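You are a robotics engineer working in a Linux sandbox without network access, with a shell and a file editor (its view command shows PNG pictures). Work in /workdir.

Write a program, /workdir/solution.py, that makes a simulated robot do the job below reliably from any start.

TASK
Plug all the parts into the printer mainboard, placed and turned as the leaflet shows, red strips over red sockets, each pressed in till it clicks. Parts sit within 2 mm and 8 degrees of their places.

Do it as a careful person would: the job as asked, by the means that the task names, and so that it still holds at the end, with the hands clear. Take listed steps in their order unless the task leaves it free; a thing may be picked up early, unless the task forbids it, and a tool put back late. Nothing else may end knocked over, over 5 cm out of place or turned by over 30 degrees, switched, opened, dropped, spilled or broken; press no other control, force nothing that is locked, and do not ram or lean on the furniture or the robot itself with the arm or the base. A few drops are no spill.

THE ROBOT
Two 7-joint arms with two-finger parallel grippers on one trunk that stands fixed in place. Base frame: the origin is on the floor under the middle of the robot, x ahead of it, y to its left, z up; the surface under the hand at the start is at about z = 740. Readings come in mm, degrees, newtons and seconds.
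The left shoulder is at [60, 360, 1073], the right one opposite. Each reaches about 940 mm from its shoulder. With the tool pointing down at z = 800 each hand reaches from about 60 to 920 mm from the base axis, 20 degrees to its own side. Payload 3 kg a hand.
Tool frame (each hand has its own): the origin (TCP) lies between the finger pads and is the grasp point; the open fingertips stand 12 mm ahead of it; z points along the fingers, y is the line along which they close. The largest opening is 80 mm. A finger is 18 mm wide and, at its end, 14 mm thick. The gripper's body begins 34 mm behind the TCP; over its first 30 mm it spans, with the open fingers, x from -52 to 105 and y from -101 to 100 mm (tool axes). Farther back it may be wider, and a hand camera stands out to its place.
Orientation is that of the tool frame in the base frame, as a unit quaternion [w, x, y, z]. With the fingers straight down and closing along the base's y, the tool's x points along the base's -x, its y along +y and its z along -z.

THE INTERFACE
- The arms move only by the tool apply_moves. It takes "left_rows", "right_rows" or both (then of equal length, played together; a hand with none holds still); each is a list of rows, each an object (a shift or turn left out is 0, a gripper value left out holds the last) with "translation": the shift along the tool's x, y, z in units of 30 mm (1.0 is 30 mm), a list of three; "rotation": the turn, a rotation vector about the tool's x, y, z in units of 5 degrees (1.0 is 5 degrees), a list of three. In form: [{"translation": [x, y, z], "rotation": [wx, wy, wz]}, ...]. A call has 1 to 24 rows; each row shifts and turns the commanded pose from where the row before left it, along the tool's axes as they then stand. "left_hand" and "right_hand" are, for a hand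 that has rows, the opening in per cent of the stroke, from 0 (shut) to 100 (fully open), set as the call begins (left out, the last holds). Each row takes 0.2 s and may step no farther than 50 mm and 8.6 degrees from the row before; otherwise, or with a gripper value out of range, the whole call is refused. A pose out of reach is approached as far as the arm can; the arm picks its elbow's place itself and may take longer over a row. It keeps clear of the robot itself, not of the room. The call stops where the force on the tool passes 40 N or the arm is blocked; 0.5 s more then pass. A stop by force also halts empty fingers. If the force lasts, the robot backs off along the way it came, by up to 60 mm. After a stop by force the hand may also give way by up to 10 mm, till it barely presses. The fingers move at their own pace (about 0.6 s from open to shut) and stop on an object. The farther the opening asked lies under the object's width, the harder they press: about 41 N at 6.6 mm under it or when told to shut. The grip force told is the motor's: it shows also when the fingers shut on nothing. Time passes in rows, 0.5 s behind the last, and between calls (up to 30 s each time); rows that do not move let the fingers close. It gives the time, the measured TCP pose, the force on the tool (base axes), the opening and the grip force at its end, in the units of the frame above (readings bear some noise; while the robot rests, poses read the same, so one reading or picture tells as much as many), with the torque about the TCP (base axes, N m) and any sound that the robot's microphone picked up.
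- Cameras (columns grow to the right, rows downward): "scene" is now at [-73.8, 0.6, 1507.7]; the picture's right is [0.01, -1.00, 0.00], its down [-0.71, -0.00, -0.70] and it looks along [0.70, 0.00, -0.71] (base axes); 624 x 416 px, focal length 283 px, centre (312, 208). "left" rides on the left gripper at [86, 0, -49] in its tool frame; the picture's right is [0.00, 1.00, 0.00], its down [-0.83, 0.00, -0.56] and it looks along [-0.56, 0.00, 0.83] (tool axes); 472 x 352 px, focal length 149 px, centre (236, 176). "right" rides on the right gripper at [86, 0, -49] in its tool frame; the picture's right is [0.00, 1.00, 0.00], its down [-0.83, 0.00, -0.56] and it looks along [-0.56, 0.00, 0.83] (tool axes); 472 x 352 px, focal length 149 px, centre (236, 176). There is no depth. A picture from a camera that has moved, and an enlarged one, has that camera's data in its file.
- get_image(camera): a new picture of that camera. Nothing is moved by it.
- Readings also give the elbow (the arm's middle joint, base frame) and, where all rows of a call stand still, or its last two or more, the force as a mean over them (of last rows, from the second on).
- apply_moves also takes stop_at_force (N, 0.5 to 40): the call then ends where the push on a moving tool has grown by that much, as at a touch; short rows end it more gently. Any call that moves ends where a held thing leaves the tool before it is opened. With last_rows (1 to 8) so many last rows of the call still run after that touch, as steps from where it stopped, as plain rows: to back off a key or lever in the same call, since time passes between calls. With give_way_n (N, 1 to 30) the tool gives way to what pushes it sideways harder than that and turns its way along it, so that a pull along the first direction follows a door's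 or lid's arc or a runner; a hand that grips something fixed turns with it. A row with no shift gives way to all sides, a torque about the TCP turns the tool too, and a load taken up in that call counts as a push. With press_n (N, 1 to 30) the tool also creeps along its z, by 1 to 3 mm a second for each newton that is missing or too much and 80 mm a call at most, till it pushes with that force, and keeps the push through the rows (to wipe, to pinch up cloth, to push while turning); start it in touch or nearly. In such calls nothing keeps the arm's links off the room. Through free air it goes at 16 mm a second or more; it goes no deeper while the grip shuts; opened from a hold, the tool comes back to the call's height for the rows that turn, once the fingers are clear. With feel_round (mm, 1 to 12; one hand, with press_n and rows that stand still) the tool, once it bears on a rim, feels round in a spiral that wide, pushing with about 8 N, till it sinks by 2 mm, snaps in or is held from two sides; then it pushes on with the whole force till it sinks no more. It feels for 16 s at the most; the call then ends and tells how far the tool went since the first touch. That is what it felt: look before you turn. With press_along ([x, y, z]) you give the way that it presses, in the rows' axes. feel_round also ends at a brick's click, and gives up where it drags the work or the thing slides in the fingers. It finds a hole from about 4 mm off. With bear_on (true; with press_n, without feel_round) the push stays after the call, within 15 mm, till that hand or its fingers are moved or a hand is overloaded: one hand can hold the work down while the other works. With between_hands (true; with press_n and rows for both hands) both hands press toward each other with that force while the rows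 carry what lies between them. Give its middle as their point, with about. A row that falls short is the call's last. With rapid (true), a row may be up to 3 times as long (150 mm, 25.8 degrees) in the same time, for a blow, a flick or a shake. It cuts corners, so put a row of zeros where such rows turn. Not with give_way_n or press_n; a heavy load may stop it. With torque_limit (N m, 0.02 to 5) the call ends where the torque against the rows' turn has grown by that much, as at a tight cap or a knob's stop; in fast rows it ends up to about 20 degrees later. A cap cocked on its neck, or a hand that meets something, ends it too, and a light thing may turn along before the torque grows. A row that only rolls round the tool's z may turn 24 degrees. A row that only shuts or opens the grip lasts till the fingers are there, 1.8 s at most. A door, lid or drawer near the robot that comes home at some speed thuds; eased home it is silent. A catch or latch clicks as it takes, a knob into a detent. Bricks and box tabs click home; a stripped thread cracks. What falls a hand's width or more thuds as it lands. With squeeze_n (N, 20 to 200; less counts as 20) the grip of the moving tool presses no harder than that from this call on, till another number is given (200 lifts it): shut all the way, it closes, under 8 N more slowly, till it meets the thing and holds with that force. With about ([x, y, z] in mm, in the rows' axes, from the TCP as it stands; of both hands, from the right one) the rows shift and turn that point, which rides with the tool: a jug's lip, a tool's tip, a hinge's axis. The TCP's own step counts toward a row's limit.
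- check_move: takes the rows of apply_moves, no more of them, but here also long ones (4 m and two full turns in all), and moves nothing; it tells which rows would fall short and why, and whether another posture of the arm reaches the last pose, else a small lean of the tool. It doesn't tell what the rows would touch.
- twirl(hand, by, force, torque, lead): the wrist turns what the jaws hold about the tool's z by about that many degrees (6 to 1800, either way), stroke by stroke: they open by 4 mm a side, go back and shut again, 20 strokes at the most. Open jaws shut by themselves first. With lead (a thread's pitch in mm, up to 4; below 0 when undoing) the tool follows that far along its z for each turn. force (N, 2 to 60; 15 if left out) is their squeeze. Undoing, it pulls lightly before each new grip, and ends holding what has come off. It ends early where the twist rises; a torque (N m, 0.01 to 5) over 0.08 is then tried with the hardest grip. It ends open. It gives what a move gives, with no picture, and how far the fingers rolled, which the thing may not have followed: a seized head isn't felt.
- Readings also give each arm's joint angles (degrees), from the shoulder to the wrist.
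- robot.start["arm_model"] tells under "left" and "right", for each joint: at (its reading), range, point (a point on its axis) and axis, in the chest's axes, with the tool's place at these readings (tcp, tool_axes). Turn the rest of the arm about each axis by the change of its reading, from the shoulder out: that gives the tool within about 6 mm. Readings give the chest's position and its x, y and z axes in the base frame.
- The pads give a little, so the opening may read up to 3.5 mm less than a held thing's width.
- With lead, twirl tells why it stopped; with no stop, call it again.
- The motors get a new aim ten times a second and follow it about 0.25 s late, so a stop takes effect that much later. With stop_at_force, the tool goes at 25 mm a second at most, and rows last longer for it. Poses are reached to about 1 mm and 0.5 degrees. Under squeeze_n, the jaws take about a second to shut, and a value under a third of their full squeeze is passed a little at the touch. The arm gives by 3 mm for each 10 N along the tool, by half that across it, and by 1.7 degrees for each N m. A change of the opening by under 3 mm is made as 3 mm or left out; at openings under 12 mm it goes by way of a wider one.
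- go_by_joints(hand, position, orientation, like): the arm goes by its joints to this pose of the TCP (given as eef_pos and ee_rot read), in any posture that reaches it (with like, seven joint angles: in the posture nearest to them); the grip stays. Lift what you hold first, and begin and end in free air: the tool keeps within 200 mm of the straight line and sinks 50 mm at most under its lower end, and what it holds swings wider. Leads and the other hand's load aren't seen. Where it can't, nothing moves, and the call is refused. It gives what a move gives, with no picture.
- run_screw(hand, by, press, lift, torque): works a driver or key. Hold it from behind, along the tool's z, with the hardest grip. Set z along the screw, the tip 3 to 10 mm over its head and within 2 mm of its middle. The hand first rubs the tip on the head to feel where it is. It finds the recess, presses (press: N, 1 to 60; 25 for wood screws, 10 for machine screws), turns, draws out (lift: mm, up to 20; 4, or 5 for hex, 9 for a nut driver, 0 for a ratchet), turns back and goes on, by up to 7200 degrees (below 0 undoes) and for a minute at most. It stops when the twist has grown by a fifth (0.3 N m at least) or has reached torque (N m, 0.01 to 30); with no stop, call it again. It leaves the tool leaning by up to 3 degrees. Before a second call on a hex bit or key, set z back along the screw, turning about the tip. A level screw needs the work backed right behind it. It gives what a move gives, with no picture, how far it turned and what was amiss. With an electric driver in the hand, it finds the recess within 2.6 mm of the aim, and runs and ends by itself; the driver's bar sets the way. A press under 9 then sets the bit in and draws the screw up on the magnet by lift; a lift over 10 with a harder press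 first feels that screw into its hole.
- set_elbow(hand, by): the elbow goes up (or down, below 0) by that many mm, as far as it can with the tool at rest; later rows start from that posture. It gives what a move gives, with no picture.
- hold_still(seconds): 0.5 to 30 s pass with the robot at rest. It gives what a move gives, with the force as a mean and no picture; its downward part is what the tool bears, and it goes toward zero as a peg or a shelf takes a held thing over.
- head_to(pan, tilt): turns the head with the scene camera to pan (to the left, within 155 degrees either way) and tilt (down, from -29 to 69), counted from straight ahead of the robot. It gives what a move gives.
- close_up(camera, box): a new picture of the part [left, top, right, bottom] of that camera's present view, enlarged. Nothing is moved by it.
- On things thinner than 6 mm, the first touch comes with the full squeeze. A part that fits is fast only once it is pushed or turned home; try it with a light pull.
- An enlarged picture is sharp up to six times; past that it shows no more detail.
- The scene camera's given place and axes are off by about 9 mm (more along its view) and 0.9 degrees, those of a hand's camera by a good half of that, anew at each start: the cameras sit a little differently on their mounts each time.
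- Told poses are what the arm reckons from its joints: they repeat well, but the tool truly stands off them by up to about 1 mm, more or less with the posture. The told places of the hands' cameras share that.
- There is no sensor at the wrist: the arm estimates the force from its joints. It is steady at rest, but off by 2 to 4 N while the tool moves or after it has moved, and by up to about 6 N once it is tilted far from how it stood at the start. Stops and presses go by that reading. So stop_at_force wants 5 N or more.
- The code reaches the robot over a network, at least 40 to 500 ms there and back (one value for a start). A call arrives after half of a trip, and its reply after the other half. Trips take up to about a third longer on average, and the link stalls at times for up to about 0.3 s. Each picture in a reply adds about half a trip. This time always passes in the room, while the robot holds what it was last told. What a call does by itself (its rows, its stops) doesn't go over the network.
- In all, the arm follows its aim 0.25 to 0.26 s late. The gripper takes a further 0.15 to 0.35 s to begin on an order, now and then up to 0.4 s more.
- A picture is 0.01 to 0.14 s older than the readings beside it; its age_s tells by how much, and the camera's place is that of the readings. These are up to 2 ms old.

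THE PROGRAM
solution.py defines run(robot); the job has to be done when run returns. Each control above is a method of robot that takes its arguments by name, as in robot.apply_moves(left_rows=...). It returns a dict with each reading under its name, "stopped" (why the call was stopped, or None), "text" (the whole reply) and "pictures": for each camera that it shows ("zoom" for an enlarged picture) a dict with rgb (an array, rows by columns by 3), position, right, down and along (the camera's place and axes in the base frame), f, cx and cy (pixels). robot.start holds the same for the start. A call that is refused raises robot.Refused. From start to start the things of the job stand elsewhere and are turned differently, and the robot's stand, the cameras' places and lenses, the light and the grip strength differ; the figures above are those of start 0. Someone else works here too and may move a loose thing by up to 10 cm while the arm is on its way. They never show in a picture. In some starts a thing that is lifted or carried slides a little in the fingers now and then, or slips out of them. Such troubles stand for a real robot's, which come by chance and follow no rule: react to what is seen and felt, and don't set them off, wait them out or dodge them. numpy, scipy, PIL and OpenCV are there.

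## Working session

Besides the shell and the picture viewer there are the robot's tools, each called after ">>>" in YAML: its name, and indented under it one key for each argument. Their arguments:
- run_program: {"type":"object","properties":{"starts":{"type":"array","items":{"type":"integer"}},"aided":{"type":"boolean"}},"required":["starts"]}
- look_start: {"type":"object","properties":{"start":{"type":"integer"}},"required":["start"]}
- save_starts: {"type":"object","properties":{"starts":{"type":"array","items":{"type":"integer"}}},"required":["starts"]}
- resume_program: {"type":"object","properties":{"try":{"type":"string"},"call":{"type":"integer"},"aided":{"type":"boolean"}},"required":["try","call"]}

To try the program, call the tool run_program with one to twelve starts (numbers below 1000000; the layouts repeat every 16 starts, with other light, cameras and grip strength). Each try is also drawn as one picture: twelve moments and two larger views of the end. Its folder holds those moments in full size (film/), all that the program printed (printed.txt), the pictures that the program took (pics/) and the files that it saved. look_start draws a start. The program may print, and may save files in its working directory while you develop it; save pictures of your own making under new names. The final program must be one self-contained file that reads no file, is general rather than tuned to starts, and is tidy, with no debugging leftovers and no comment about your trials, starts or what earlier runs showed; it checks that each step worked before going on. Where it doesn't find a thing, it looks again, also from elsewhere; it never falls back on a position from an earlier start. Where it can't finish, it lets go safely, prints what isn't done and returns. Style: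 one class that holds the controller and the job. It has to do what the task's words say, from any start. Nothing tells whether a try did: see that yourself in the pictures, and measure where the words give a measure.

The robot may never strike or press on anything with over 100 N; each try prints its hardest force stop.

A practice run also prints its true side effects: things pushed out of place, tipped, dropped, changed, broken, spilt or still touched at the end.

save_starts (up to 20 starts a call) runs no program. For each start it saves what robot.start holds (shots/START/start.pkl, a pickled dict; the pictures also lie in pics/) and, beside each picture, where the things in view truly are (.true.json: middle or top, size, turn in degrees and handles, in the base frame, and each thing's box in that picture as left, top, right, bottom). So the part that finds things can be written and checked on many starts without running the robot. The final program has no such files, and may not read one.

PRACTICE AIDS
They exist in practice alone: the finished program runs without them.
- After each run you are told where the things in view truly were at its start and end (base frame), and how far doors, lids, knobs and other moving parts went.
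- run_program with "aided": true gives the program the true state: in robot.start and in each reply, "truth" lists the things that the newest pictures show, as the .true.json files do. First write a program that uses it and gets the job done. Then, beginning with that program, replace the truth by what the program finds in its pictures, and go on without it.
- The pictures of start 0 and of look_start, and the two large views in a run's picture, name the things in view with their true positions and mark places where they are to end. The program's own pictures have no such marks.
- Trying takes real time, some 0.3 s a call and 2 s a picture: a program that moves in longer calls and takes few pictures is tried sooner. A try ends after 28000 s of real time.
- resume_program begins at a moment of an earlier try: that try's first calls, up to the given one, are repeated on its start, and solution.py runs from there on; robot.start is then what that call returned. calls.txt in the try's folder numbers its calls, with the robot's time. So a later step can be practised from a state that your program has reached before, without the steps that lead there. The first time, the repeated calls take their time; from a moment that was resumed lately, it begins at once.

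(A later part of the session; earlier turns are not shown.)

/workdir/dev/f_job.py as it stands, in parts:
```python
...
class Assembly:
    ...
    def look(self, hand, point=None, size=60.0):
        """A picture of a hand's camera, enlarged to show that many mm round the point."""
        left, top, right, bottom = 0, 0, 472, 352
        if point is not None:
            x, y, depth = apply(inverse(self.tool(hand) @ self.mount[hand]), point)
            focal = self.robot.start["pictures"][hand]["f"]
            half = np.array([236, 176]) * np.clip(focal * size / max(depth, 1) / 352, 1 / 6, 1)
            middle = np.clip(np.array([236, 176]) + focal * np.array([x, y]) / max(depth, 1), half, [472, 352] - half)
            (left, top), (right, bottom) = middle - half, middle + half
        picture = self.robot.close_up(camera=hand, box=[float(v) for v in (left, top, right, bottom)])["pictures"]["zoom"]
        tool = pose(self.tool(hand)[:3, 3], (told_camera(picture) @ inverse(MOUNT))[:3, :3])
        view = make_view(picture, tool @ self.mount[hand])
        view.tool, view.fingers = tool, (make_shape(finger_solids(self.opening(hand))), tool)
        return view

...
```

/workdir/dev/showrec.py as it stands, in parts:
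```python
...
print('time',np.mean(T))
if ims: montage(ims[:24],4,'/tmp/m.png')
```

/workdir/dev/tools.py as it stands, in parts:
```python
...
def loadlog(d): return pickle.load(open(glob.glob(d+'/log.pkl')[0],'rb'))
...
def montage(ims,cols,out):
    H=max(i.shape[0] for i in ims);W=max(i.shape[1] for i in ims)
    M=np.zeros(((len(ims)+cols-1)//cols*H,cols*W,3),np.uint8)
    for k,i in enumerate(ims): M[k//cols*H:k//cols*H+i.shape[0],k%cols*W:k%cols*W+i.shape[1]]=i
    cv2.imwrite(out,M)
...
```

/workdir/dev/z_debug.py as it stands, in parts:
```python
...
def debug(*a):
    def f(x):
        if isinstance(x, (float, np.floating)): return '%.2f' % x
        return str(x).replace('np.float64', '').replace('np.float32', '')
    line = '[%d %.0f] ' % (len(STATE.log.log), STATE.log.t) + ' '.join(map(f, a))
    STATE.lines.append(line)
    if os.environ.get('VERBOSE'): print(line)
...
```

```bash
cd /workdir && python3 dev/brief.py runs/012_start45 655 680 | cut -c1-150; python3 dev/brief.py runs/012_start45 755 775 | grep -v refit; python3 dev/brief.py runs/012_start45 835 868; python3 dev/brief.py runs/012_start45 907 1005 | head -40
```

```text
[655 880] REPLY None stopped in row 10 (right hand): the force on the tool changed by as much as was asked; the commanded pose now lies on the row's l
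[655 880] touch [ 0.26 0.04 -1.64]
[656 880] again yellow fuse 0.58 155.87 [0.11 0.15 0.23] [ 0.13 -0.03 0.11]
[658 882] gripped 17.30 18.70 36.40 [-0.2 -0.1 0.5]
[661 886] in hand right yellow fuse 0.68 17.30 [ 0.03 -0.02 -0.22] [-0.07 0.23 0.17] along -0.16
[661 886] PASS yellow fuse right -0.72 [ 0.24 0.71 -0.66]
[663 891] in hand right yellow fuse 0.68 17.30 [ 0.3 -0.01 -0.16] [-0.15 0.83 0.02] along -0.34
[665 897] short [('left', ((3.355202930753737), (0.5434326178751129)))] 
[667 899] again yellow fuse 0.66 62.52 [0.07 0.28 0.65] [ 0.29 -0.09 0.39]
[673 906] again yellow fuse 0.54 67.18 [-0.14 -0.31 -0.54] [ 0.2 -0.32 0.25]
[675 908] gripped 0.00 5.50 27.90 [-1.3 -1.8 1. ]
[678 911] SETBACK yellow fuse the fingers missed the yellow fuse
[755 1025] in hand left blue fuse 0.63 4.40 [ 1.84 0.05 -1.89] [ 0.14 -2. 0.02] along -2.62
[758 1028] in hand left blue fuse 0.66 4.40 [0.37 0. 0.13] [-0.05 1.69 0. ] along -0.22
[835 1120] in hand right red fuse 0.53 4.80 [ 1.71 -0.15 -1.26] [0.86 3.47 0.13] along -2.12
[836 1120] refit mainboard 0.68 [(0.68)] [ 0.21 0.29 -0.1 ] [-0.06 -0.1 0.29]
[838 1123] in hand right red fuse 0.52 4.80 [ 0.65 0.01 -0.58] [ 0.34 -0.07 0.12] along -0.87
[839 1123] refit mainboard 0.64 [(0.64)] [-0.03 -0.07 0.17] [-0.03 0.03 0.06]
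   push 9.1:0 8.3:2 7.2:2 6.6:4 6.2:6 6.1:8 6.1:11 6.1:16 5.9:18 5.9:23 5.9:24 5.4:28 4.2:29 1.1:26 0.3:28 0.1:30 -0.1:34 -0.1:37
[860 1141] pushed False -0.11 [-3.8 -5.6 36.8]
[861 1142] ERROR red fuse [ 4.13 0.01 -0.01] (0, 0)
[868 1151] inspect red [554.98 3.22 770.15] [('red fuse', (0.57), 83)]
[868 1151] -> red fuse [554.17 3.97 767.44] 22.38
[868 1151] PICK red fuse [554.17 3.97 767.44] left 13.10 12.00 [-0. 0. 14.23] [ 0. 0. -1.] [-0.16 0.35 -0.92]
[907 1197] again red fuse 0.55 90.50 [ 0.09 -0.51 0.03] [ 0.03 0.02 -0.52]
[907 1197] SEATED red fuse [0.51 0.09 0.03] [-0.02 0.03 -0.52]
[907 1197] PICK memory card [583.16 180.62 759.77] left 15.45 12.00 [ 0. 0. 17.] [ 0. 0. -1.] [ 0. -0. -1.]
[909 1200] again memory card 0.63 59.38 [ 3.35 -1.13 0.02] [ 0.01 0.06 -0.37]
[915 1208] again memory card 0.49 44.47 [-0.18 -0.04 0.02] [0.02 0.45 0.14]
[917 1210] gripped 1.40 2.15 36.00 [-0.3 -1.9 0.2]
[920 1214] in hand left memory card 0.84 1.40 [ 0.4 0. -0.4] [-0.03 0.14 -0.06] along -0.57
[920 1214] PLUG memory card left 12 0 18.55
[922 1216] in hand left memory card 0.66 1.40 [ 0.14 0.02 -0.1 ] [ 0.09 -0.04 -0.02] along -0.18
[923 1216] refit mainboard 0.61 [(0.61)] [ 0.03 -0.01 -0.31] [-0.03 0.06 0.03]
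[925 1219] in hand left memory card 0.57 1.40 [ 0.91 0.07 -1.81] [-0.23 12.52 -0.04] along -1.86
[926 1219] refit mainboard 0.64 [(0.64)] [-0.26 -0.18 0.21] [-0.04 -0.03 0.01]
   push 14.8:0 13.8:0 11.6:0 10.8:1 10.8:4 10.8:9 10.8:11 10.8:15 10.7:17 10.7:22 10.7:24 10.7:26 10.6:30 10.0:31 8.6:30 7.2:32 7.2:36
[946 1237] pushed False 7.20 [-4. 4.5 36. ]
[947 1238] ERROR memory card [-1.9 -0.45 9.51] (0, 0)
[950 1241] in hand left memory card 0.83 1.40 [-3.31 -0.01 4.39] [ 0.55 -1.44 -0.3 ] along 5.34
[951 1241] refit mainboard 0.68 [(0.68)] [ 0.31 -0.15 -0.13] [ 0.12 -0.08 -0.24]
   push 14.9:0 13.4:0 12.1:0 10.5:0 8.5:1 7.2:1 6.1:1 4.4:1 3.8:3 3.7:8 3.8:10 3.7:14 3.7:16 3.6:20 3.6:23 3.6:24 3.5:29 3.5:31 3.4:34 3.3:36
[974 1261] pushed False 3.31 [-3.4 1.8 36.5]
[975 1262] ERROR memory card [ 1.28 -0.94 5.35] (0, 0)
[983 1277] inspect yellow [562.12 -17.46 750. ] [('memory card', (0.39), 16)]
[1001 1305] inspect yellow [562.39 -16.8 750. ] [('memory card', (0.31), 14)]
[1005 1310] inspect yellow [561.04 -25.45 750. ] [('memory card', (0.18), 14)]
[1005 1310] SETBACK memory card no memory card is found that can be taken
```

```bash
cd /workdir && python3 dev/brief.py runs/012_start46 676 763 | head -36;  grep -h "short" runs/012_start4[567]/debug.txt | cut -c1-260 | head -8; python3 dev/brief.py runs/012_start47 604 618;  python3 dev/brief.py runs/012_start47 983 1001
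```

```text
[680 886] in hand right yellow fuse 0.66 4.40 [-0.74 -0.19 0.51] [ 0.67 0.15 -0.68] along 0.91
[680 886] PLUG yellow fuse right 9 180 20
[682 890] in hand right yellow fuse 0.65 4.40 [-1.11 -0.1 0.72] [ 1.5 -0.28 0.22] along 1.32
[683 890] refit mainboard 0.67 [(0.67)] [-0.08 0.32 0.05] [ 0. -0.02 0.02]
[685 893] in hand right yellow fuse 0.66 4.40 [-0.12 -0. 0.18] [0.15 0.2 0.05] along 0.20
[686 893] refit mainboard 0.65 [(0.65)] [0.03 0. 0.12] [-0.09 -0.02 0.02]
   push 10.0:0 8.5:-0 7.4:3 7.0:5 7.0:8 7.0:9 6.9:13 6.7:14 6.6:17 6.5:18 5.7:21 5.4:22 5.1:26 4.8:27 4.5:28 4.3:30 4.0:32 3.8:35
[707 910] pushed False 3.81 [-2.6 -5.8 35.3]
[708 911] ERROR yellow fuse [0.38 2.28 3.71] (0, 0)
[711 913] in hand right yellow fuse 0.35 4.80 [ 1.19 0.07 -3.13] [ 0.02 -2.24 0.16] along -2.84
[712 913] refit mainboard 0.64 [(0.64)] [ 0.17 0. -0.06] [-0.01 0.02 -0.27]
   push 8.9:0 7.9:0 6.2:1 5.2:3 5.2:5 5.2:9 5.2:10 5.1:14 5.0:16 4.7:18 4.5:20 4.0:22 4.0:24 3.9:26 3.8:28 2.5:29 1.0:27 -0.6:30 -0.8:31 -0.8:35 -0.9:37
[736 933] pushed False -0.86 [-5.8 -4.2 36.8]
[737 934] ERROR yellow fuse [-3.05 -1.57 -0.75] (0, 0)
[745 948] inspect yellow [562.85 126.31 763.49] []
[763 975] inspect yellow [496.65 123.78 741.88] [('yellow fuse', (0.62), 149)]
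[763 975] -> yellow fuse [498.66 126.61 742.38] 87.38
[763 975] PICK yellow fuse [498.66 126.61 742.38] left 6.36 26.70 [ 0. 10.84 -3.9 ] [-0. -1. 0.] [-0.02 -0.04 -1. ]
[665 897] short [('left', ((3.355202930753737), (0.5434326178751129)))] 
[682 918] short [('left', ((3.5972211497209985), (0.4994153431405298)))] 
[483 606] short [('right', ((3.132091952673115), (0.43252678922071897)))] 
[780 999] short [('right', ((4.029269902066418), (0.7515620202870976)))] 
[958 1191] short [('right', ((3.3030289129827293), (0.36086215850474673)))] 
[202 296] short [('right', ((3.2310988842807475), (0.4513659234126308)))] 
[247 358] short [('right', ((3.3527775689060095), (0.5770722448351968)))] 
[262 383] short [('right', ((3.1591137997862906), (0.163015359363955)))] 
[604 845] again terminal block 0.72 196.94 [-0.01 0.03 0.02] [ 0.2 0. -0.09]
[604 845] SEATED terminal block [0.03 0.01 0.02] [ 0. -0.2 -0.09]
[604 845] PICK terminal block [831.17 339.3 746.56] left 4 32.09 [-0. 5.94 4.15] [ 0. -1. 0.] [ 0. -0. -1.]
[607 854] again terminal block 0.71 395.59 [-0.06 0.22 -0.02] [0.08 0.03 0.19]
[613 863] again terminal block 0.62 359.49 [0.12 0.35 0.38] [0.16 0.03 0.14]
[615 866] gripped 23.20 24.09 28.80 [-0.2 -0.4 1.2]
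[618 869] in hand left terminal block 0.68 23.20 [-0.83 0.13 0.26] [-0.07 -0.28 0.25] along 0.86
[618 869] SETBACK terminal block there is no place to set the terminal block down
[983 1466] again yellow fuse 0.57 85.95 [0.41 0.29 0.02] [ 0.1 0.03 -1.33]
[983 1466] SEATED yellow fuse [ 0.29 -0.42 0.02] [ 0.04 -0.1 -1.33]
[983 1466] PICK blue fuse [604.73 289.72 756.05] left 14.81 13.50 [ 0. 0. 14.] [ 0. 0. -1.] [-0. -0. -1.]
[986 1476] again blue fuse 0.71 92.78 [ 0.15 -0.32 0.06] [ 0.01 -0.06 -0.11]
[992 1484] again blue fuse 0.59 90.42 [ 0.08 -0.02 -0. ] [ 0.04 0.09 -0.42]
[994 1486] gripped 4.50 5.50 28.90 [-0.1 -0.8 1.1]
[997 1490] in hand left blue fuse 0.74 4.50 [ 1.78 0.1 -1.87] [-0.02 -2.36 0.06] along -2.49
[997 1490] PLUG blue fuse left 10 0 11.26
[999 1493] in hand left blue fuse 0.75 4.50 [ 1.34 -0.08 -0.86] [ 0.13 -0.15 0.03] along -1.60
[1000 1493] refit mainboard 0.66 [(0.66)] [-1.33 0.76 0.98] [-0.14 0.14 0.2 ]
[1001 1496] SETBACK blue fuse there is no place to set the blue fuse down
```

```bash
cd /workdir && cat > dev/pics.py <<'E'
"""pics.py RUN call...: montage of the pictures taken at/just before these call numbers -> /tmp/m.png"""
import sys; from tools import *
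L=loadlog(sys.argv[1]); ims=[]
for a in sys.argv[2:]:
    lo,hi=(map(int,a.split('-')) if '-' in a else (int(a),int(a)))
    for k in range(lo-1,hi):
        if L[k][0]=='close_up':
            im=np.ascontiguousarray(L[k][2]['pictures']['zoom']['rgb'][::-1,::-1,::-1]); cv2.putText(im,'%d %s'%(k+1,L[k][1]['camera']),(3,16),0,.55,(255,0,255),2); ims.append(im)
if len(ims)>6: ims=[cv2.resize(i,None,fx=.75,fy=.75,interpolation=cv2.INTER_AREA) for i in ims]
montage(ims[:16],4 if len(ims)>6 else 3,'/tmp/m.png')
E
python3 dev/pics.py runs/012_start45 663 667 673 755 835 922 925 950 979-983 1001
python3 - <<'E'
import re,glob,collections
R=collections.defaultdict(list)
for f in sorted(glob.glob('/workdir/runs/012_*/debug.txt')):
    last=[]; g=0
    for l in open(f):
        if '] PLUG' in l or '] PRESS' in l: kind=l.split()[3]
        if 'gripped' in l: g=float(l.split()[5])
        if '  push' in l: last.append(float(l.replace(']',' ').split()[-1]))
        if 'pushed True' in l: R[kind].append('%s:%.0f/%.0f'%(f[23:25],max(last),g))
        if 'pushed' in l: last=[]
for k,v in R.items(): print(k,' '.join(v))
E
```

```text
stepper 44:19/28 44:22/28 44:25/28 44:19/28 44:14/28 45:20/36 45:16/36 45:22/36 45:11/36 45:20/36 46:18/24 46:21/24 46:14/25 46:16/24 46:15/24 47:21/29 47:17/29 47:14/29 47:14/29 47:20/29
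wireless 45:22/36 46:18/24 47:18/29
heater 45:18/36 46:20/24 47:22/29
terminal 45:14/36 45:14/36 46:21/24 46:16/24 47:19/29
yellow 45:21/36 46:25/25 47:15/29
blue 45:16/36 46:17/24
red 45:16/36 46:18/24
memory 45:9/36 46:11/24
```

View /tmp/m.png

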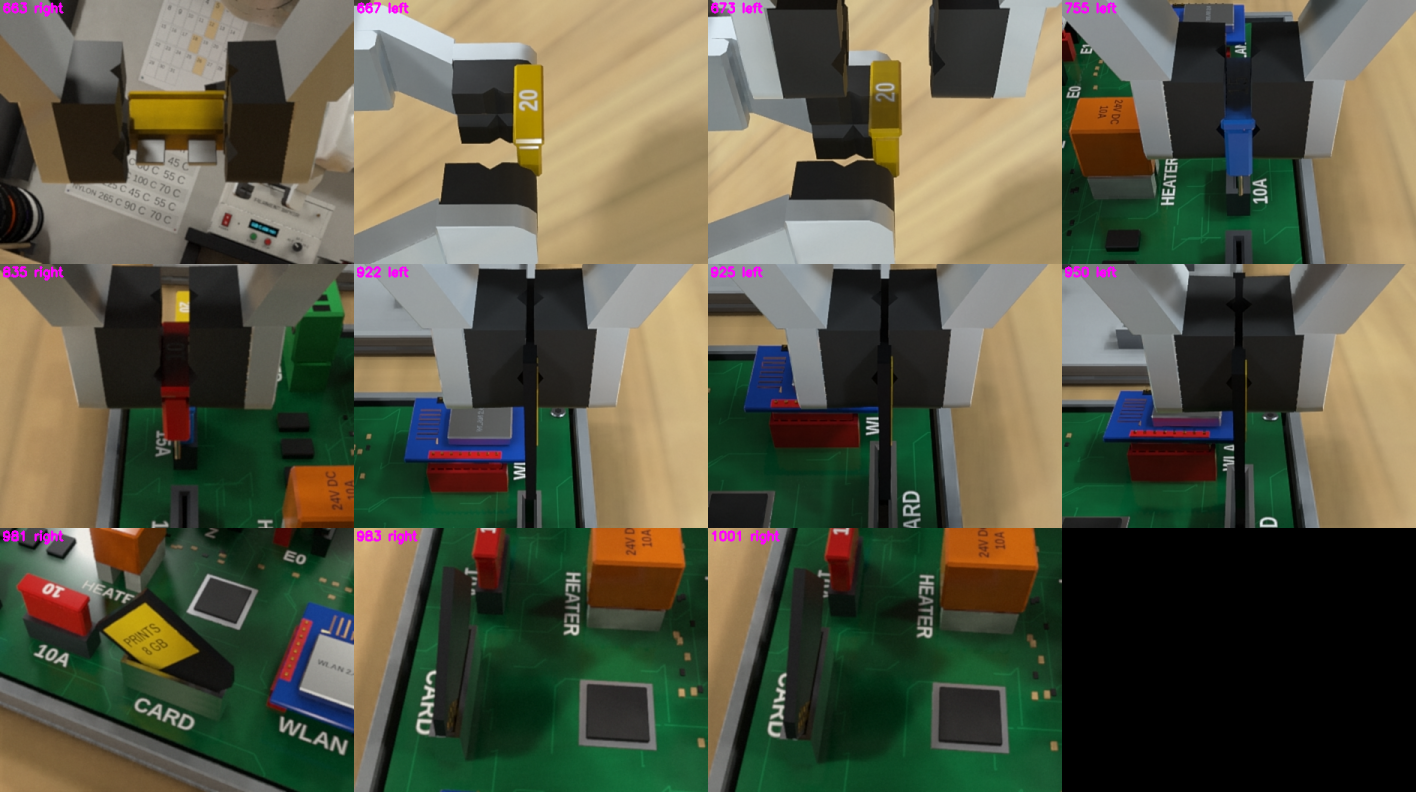

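```bash
cd /workdir; wc -l dev/*.py; cat dev/a_geom.py dev/b_models.py
```

```text
   130 dev/a_geom.py
   174 dev/b_models.py
    57 dev/base.py
    25 dev/brief.py
    14 dev/build.py
   185 dev/c_match.py
   257 dev/d_search.py
   213 dev/e_plan.py
    14 dev/evalplan.py
    45 dev/evalrec.py
   732 dev/f_job.py
    41 dev/fitboard.py
    40 dev/fitboard2.py
    47 dev/fitfinger.py
    13 dev/fitleaf.py
    65 dev/fitparts.py
    31 dev/fitrest.py
    41 dev/fittray.py
    15 dev/mkexp.py
    11 dev/mont.py
    10 dev/pics.py
    18 dev/replay.py
    14 dev/showrec.py
    77 dev/tools.py
    50 dev/z_debug.py
  2319 total
"""Plugs the loose parts into the printer mainboard in the leaflet's order.

Lengths are in mm and angles in degrees; a pose is a 4x4 matrix.
"""
import itertools
from types import SimpleNamespace as Record

import cv2
import numpy as np
from scipy.ndimage import gaussian_filter1d
from scipy.spatial import ConvexHull
from scipy.spatial.transform import Rotation

# ---------------------------------------------------------------- poses


def pose(at=(0, 0, 0), axes=None):
    T = np.eye(4)
    T[:3, 3] = at
    if axes is not None:
        T[:3, :3] = axes
    return T


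def turn(x=0.0, y=0.0, z=0.0):
    """The pose that only turns, by this rotation vector."""
    return pose(axes=cv2.Rodrigues(np.radians([x, y, z], dtype=float))[0])


def shift(x=0.0, y=0.0, z=0.0):
    return pose((x, y, z))


def inverse(T):
    return pose(-T[:3, :3].T @ T[:3, 3], T[:3, :3].T)


def apply(T, points):
    return np.asarray(points) @ T[:3, :3].T + T[:3, 3]


def rotvec(T):
    return Rotation.from_matrix(T[:3, :3]).as_rotvec(degrees=True)


def norm(v):
    return np.linalg.norm(v, axis=-1)


def unit(v):
    return np.asarray(v) / norm(v)[..., None]


def apart(A, B):
    """Distance and angle between two poses."""
    return norm(A[:3, 3] - B[:3, 3]), norm(rotvec(inverse(A) @ B))


def close(A, B, distance, angle):
    return np.all(np.array(apart(A, B)) < [distance, angle])


def between(A, B, share):
    """The pose that lies this share of the straight way from A to B."""
    axes = A[:3, :3] @ turn(*share * rotvec(inverse(A) @ B))[:3, :3]
    return pose(A[:3, 3] + share * (B[:3, 3] - A[:3, 3]), axes)


def heading(v):
    return np.degrees(np.arctan2(v[1], v[0]))


def wrap(angle):
    return (angle + 180) % 360 - 180


# ---------------------------------------------------------------- shapes


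def box(x, y, z, bevel=0.0):
    """Corners of a box. A span is (low, high), or a width centred on zero."""
    spans = np.array([(-s / 2, s / 2) if np.isscalar(s) else s for s in (x, y, z)], float)
    corners = np.array(list(itertools.product(*spans)))
    if not bevel:
        return corners
    inward = bevel * np.sign(spans.mean(1) - corners)
    return np.vstack([corners + inward * (1 - np.eye(3)[k]) for k in range(3)])


def make_shape(solids, doubt=0.6):
    """A rigid thing made of convex solids, given as (colour, corners) pairs.

    doubt is how much it counts against a pose where a picture doesn't show those colours.
    """
    planes, colours, edges, ranges, clouds = [], [], [], [], []
    corner_count = 0
    for colour, corners in solids:
        hull = ConvexHull(corners)
        _, first, face = np.unique(hull.equations.round(4) + 0.0, axis=0, return_index=True, return_inverse=True)
        face = face.ravel() + len(planes)
        for k, (triangle, neighbours) in enumerate(zip(hull.simplices + corner_count, hull.neighbors)):
            edges += [(triangle[i - 1], triangle[i - 2], face[k], face[n])
                      for i, n in enumerate(neighbours) if face[k] < face[n]]
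        ranges.append(slice(len(planes), len(planes) + len(first)))
        planes += list(hull.equations[first])
        colours += [colour] * len(first)
        clouds.append(np.asarray(corners, float))
        corner_count += len(corners)
    planes = np.array(planes)
    keys = [f"{colour} {normal.round(1) + 0.0}" for colour, normal in zip(colours, planes[:, :3])]
    return Record(planes=planes, colours=np.array(colours), edges=np.array(edges), ranges=ranges, clouds=clouds,
                  corners=np.vstack(clouds), starts=np.cumsum([0] + [len(c) for c in clouds[:-1]]),
                  shades=np.unique(keys, return_inverse=True)[1], doubt=doubt)


def point_cloud(solids, spacing):
    """Points that cover the faces and edges of convex solids."""
    points = []
    for _, corners in solids:
        hull = ConvexHull(corners)
        for a, b in corners[np.unique(np.sort(hull.simplices[:, [0, 1, 1, 2, 2, 0]].reshape(-1, 2)), axis=0)]:
            points.append(np.linspace(a, b, 2 + int(norm(b - a) / spacing)))
        for plane in np.unique(hull.equations.round(4) + 0.0, axis=0):
            axes = np.linalg.svd(plane[None, :3])[2][1:]
            flat = corners @ axes.T
            grid = np.stack(np.meshgrid(*map(np.arange, flat.min(0), flat.max(0), [spacing] * 2)), -1).reshape(-1, 2)
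            grid = grid @ axes - plane[3] * plane[:3]
            points.append(grid[(grid @ hull.equations[:, :3].T + hull.equations[:, 3] < 0.05).all(1)])
    points = np.vstack(points)
    return points[np.unique(np.round(points / [spacing, spacing, spacing / 2] / 0.7), axis=0, return_index=True)[1]]
from a_geom import *
# ---------------------------------------------------------------- the things of the job
# A part's origin is where it rests on its socket, with the pins toward -z. In the board,
# all axes agree: x runs to the right of the leaflet's view from above, y to its top.

TABLE = 740.0


def pin_rows(pitch, top):
    solids = []
    for colour, x in (("red", -pitch / 2), ("black", pitch / 2)):
        solids += [(colour, box(2.2, 20.3, (0, 2.5)) + [x, 0, 0]), (colour, box(2.7, 20.3, (top, 4.4)) + [x, 0, 0])]
        solids += [("gold", box(0.66, 0.66, (-6, 0)) + [x, 2.54 * k - 8.89, 0]) for k in range(8)]
    return solids


def driver_solids():
    fins = [("blue", box(1.0, 14.0, (6.6, 16.5)) + [1.98 * k, 0, 0]) for k in range(-2, 3)]
    return pin_rows(12.7, 4.1) + fins + [("grey", box(15.3, 20.4, (2.5, 4.1))), ("blue", box(8.92, 14.0, (4.1, 6.6)))]


def wireless_solids():
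    shield = box(15.3, 18.3, (4.0, 7.15), 0.4) + [0, -4.1, 0]
    return pin_rows(22.86, 4.0) + [("blue", box(26.0, 34.0, (2.5, 4.0))), ("grey", shield)]


def relay_solids():
    pins = [("metal", box(0.67, 2.6, (-5.8, 0)) + [x, y, 0]) for x in (-5, 5) for y in (-5.6, 5.6)]
    return [("orange", box(15.5, 20.05, (0, 15.9), 0.68))] + pins


def terminal_solids():
    solids = [("green", box(20.42, 13.12, (0, 16.15), 0.8)), ("green", box(18.0, 7.03, (-7.9, 0.6), 0.58))]
    ring = [(1.68 * np.cos(a), y, 10.1 + 1.68 * np.sin(a)) for a in np.radians(range(22, 360, 45)) for y in (-7.3, 7.3)]
    for x in (-7.6, -2.53, 2.53, 7.6):
        solids += [("metal mark", np.array(ring) + [x, 0, 0]), ("black mark", box(3.2, 4.8, (16.15, 16.25)) + [x, 0, 0])]
    return solids


def fuse_solids(colour):
    blades = [("metal", box(5.2, 0.55, (-6.45, 0)) + [x, 0, 0]) for x in (-4.7, 4.7)]
    return [(colour, box(18.7, 4.55, (0, 11.0), 0.58)), (colour, box(19.3, 5.5, (10.5, 12.5), 0.46))] + blades


def card_solids():
    return [("black", box(24.05, 2.15, (-12, 20))), ("yellow mark", box(20.2, (-1.12, -1.07), (0.5, 18.1)))]


def resting_poses(solids):
    """The poses in which a thing lies stably on the level z = 0."""
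    volumes = [ConvexHull(corners).volume for _, corners in solids]
    centre = np.average([corners.mean(0) for _, corners in solids], 0, volumes)
    corners = np.vstack([corners for _, corners in solids])
    rests = []
    for plane in np.unique(ConvexHull(corners).equations.round(4) + 0.0, axis=0):
        T = pose((0, 0, -plane[3]), Rotation.align_vectors([[0, 0, -1]], [plane[:3]])[0].as_matrix())
        feet = apply(T, corners) - apply(T, centre) * [1, 1, 0]
        if ConvexHull(feet[feet[:, 2] < 0.05, :2]).equations[:, 2].max() < -1.5:
            rests.append(T)
    return rests


def make_kind(name, solids, colour, tips, split, twins=(), two_way=False, tight=False):
    """A kind of part. The plugging hand's fingertips come down to the height tips; a hand that passes it on
    holds it below the height split. Moved by one of its twins, it looks much the same. A tight one meets
    its socket's springs at the mouth, any other only near its seat."""
    shape, solids = make_shape(solids), [solid for solid in solids if "mark" not in solid[0]]
    low, high = shape.corners.min(0), shape.corners.max(0)
    return Record(name=name, shape=shape, whole=shape, colour=colour, tips=tips, split=split, tight=tight,
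                  ways=(0, 180) if two_way else (0,), twins=list(twins) + [turn(z=180)] * (not two_way),
                  rests=resting_poses(solids), middle=(low + high) / 2, pins=-low[2], top=high[2],
                  cloud=point_cloud(solids, 0.8))


def turned_about(height, *angles):
    return [shift(z=height) @ turn(y=angle) @ shift(z=-height) for angle in angles]


PIN_STEPS = [shift(y=2.54), shift(y=-2.54)]
DRIVER = make_kind("stepper driver", driver_solids(), "blue", 5.4, 4.8, PIN_STEPS + [shift(x=2), shift(x=-2)])
WIRELESS = make_kind("wireless module", wireless_solids(), "blue", -2.0, -2.0, PIN_STEPS)
RELAY = make_kind("heater relay", relay_solids(), "orange", 3.0, 6.0, turned_about(8, 90, 180, 270),
                  two_way=True, tight=True)
TERMINAL = make_kind("terminal block", terminal_solids(), "green", 3.0, 5.5, two_way=True)
FUSES = [make_kind(f"{colour} fuse", fuse_solids(colour), colour, 2.0, 5.0, turned_about(6.25, 180),
                   two_way=True, tight=True) for colour in ("yellow", "blue", "red")]
CARD = make_kind("memory card", card_solids(), "yellow", 5.0, 6.0, turned_about(4, 180), tight=True)
KINDS = [DRIVER, WIRELESS, RELAY, TERMINAL, *FUSES, CARD]

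# The leaflet's steps in their order: which kind of part goes where on the board.
STEPS = [(DRIVER, (x, 34, 20.2)) for x in (-42, -13, 16, 45, 74)]
STEPS += [(WIRELESS, (68, -26, 20.2)), (RELAY, (-2, -6, 19.8)), (TERMINAL, (-75, 34, 21.8)), (TERMINAL, (-75, -2, 21.8))]
STEPS += [(fuse, (x, -40, 20.9)) for fuse, x in zip(FUSES, (-75, -41, -7))] + [(CARD, (30, -44, 24.0))]


def sockets(kind, at, floor, wall, colours):
    """The sockets for a kind of part, each a block with a dark slot in its top."""
    rows, slot = {DRIVER.name: ((-6.35, 6.35), (2.8, 20.5)), WIRELESS.name: ((-11.43, 11.43), (2.8, 20.5)),
                  RELAY.name: ((-5, 5), (2.85, 15.9)), TERMINAL.name: ((0,), (19.85, 8.8)),
                  CARD.name: ((0,), (25.8, 3.9))}.get(kind.name, ((0,), (16.4, 2.85)))
    solids = []
    for x, colour in zip(rows, colours):
        place = [at[0] + x, at[1], 0]
        solids += [(colour, box(slot[0] + 2 * wall, slot[1] + 2 * wall, (floor, at[2])) + place),
                   (f"black slot in {colour}", box(*slot, (at[2], at[2] + 0.01)) + place)]
    return solids


def walls(length, width, height):
    return [("grey wall", corners + offset) for side in (-1, 1) for corners, offset in (
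        (box(3.8, width, (0, height)), [side * (length - 3.8) / 2, 0, 0]),
        (box(length - 7.6, 3.8, (0, height)), [0, side * (width - 3.8) / 2, 0]))]


def make_fixture(name, solids, plain, holders=(), spacing=1.5):
    """A thing that stands on the table; its plain solids have no edges that are worth fitting."""
    *half, floor = plain[0][1].max(0) if holders else (0, 0, 0)
    return Record(name=name, shape=make_shape(solids), whole=make_shape(solids + plain, 0.1), holders=holders,
                  half=half, floor=floor,
                  cloud=point_cloud([s for s in solids + plain if "slot" not in s[0]], spacing))


def make_board():
    solids = walls(195.7, 125.7, 13.7) + [("black", box(13.9, 13.9, (12, 13.4)) + [30, -8, 0])]
    solids += [("black", box(6.45, 9.05, (12, 13.9)) + [x, -8, 0]) for x in (-49, -38, -27)]
    for kind, at in STEPS:
        colours = {RELAY.name: ["grey white"] * 2, TERMINAL.name: ["green"], CARD.name: ["grey metal"]}
        if any(kind is fuse for fuse in FUSES):
            solids += sockets(kind, at, 12, 2.0, ["black holder"])
        else:
            solids += sockets(kind, at, 12, 1.22, colours.get(kind.name, ["red", "black"]))
        if kind is DRIVER:
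            solids.append(("grey white", box(12.1, 5.1, (12, 17.4)) + [at[0], 52.5, 0]))
    return make_fixture("mainboard", solids, [("board", box(188.1, 118.1, (0, 12)))], STEPS)


def make_tray(name, holders):
    solids = walls(200, 160, 8.7)
    for kind, at in holders:
        solids += sockets(kind, at, 4, 2.6, ["grey holder"] * 2)
    return make_fixture(name, solids, [("grey floor", box(192.4, 152.4, (0, 4)))], holders)


def make_leaflet():
    def sheet(outline, front, back):
        return apply(shift(z=5) @ turn(x=-30), [(u, y, v) for u, v in outline for y in (front, back)])

    paper = [("grey", sheet(itertools.product((-210, 210), (0, 298)), 0, 8))]
    dark = [[(72, 11), (72, 80), (179, 80), (179, 11)], [(-88, 33), (-70, 87), (37, 65), (18, 11)],
            [(-197, 204), (-183, 242), (-105, 226), (-116, 187)]]
    pale = [[(-200, 28), (-200, 74), (-103, 65), (-118, 10)], [(-70, 100), (-52, 161), (200, 161), (200, 96)],
            [(-100, 195), (-83, 244), (200, 238), (200, 182)]]
    stand = [("grey", box(420, (0, 193), (0, 3)))]
    leaflet = make_fixture("leaflet", paper + [("dark", sheet(outline, -0.1, 0)) for outline in dark],
                           [("pale", sheet(outline, -0.1, 0)) for outline in pale], spacing=6.0)
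    leaflet.cloud = point_cloud(stand + [("", sheet(itertools.product((-215, 215), (0, 303)), -5, 13))], 6.0)
    return leaflet


BOARD, LEAFLET = make_board(), make_leaflet()
DRIVER_TRAY = make_tray("driver tray", [(WIRELESS if (x, y) == (62, -38) else DRIVER, (x, y, 12.4))
                                        for x in (-62, 0, 62) for y in (-38, 38)])
FUSE_TRAY = make_tray("fuse tray", [(TERMINAL, (-62, 45, 14.4)), (TERMINAL, (0, 45, 14.4)), (RELAY, (62, 45, 12.4)),
                                    (FUSES[0], (-62, -40, 13)), (FUSES[1], (-31, 2, 13)), (FUSES[2], (0, -40, 13)),
                                    (CARD, (62, -40, 16))])


def finger_solids(opening):
    """The two fingers as the cameras see them, in the tool's frame."""
    outlines = [("black", [(0, -5.6), (0, 9.75), (9.37, 9.75), (9.37, -5.6)]),
                ("grey", [(9.37, -5.6), (9.37, 9.75), (14.2, 9.75), (14.4, -5.6)]),
                ("grey", [(8.1, -5.6), (14.4, -5.6), (26.9, -22), (18.6, -22)])]
    return [(colour, np.array([(x, side * (y + opening / 2), z) for x in (-8.9, 8.9) for y, z in outline]))
            for colour, outline in outlines for side in (-1, 1)]
```

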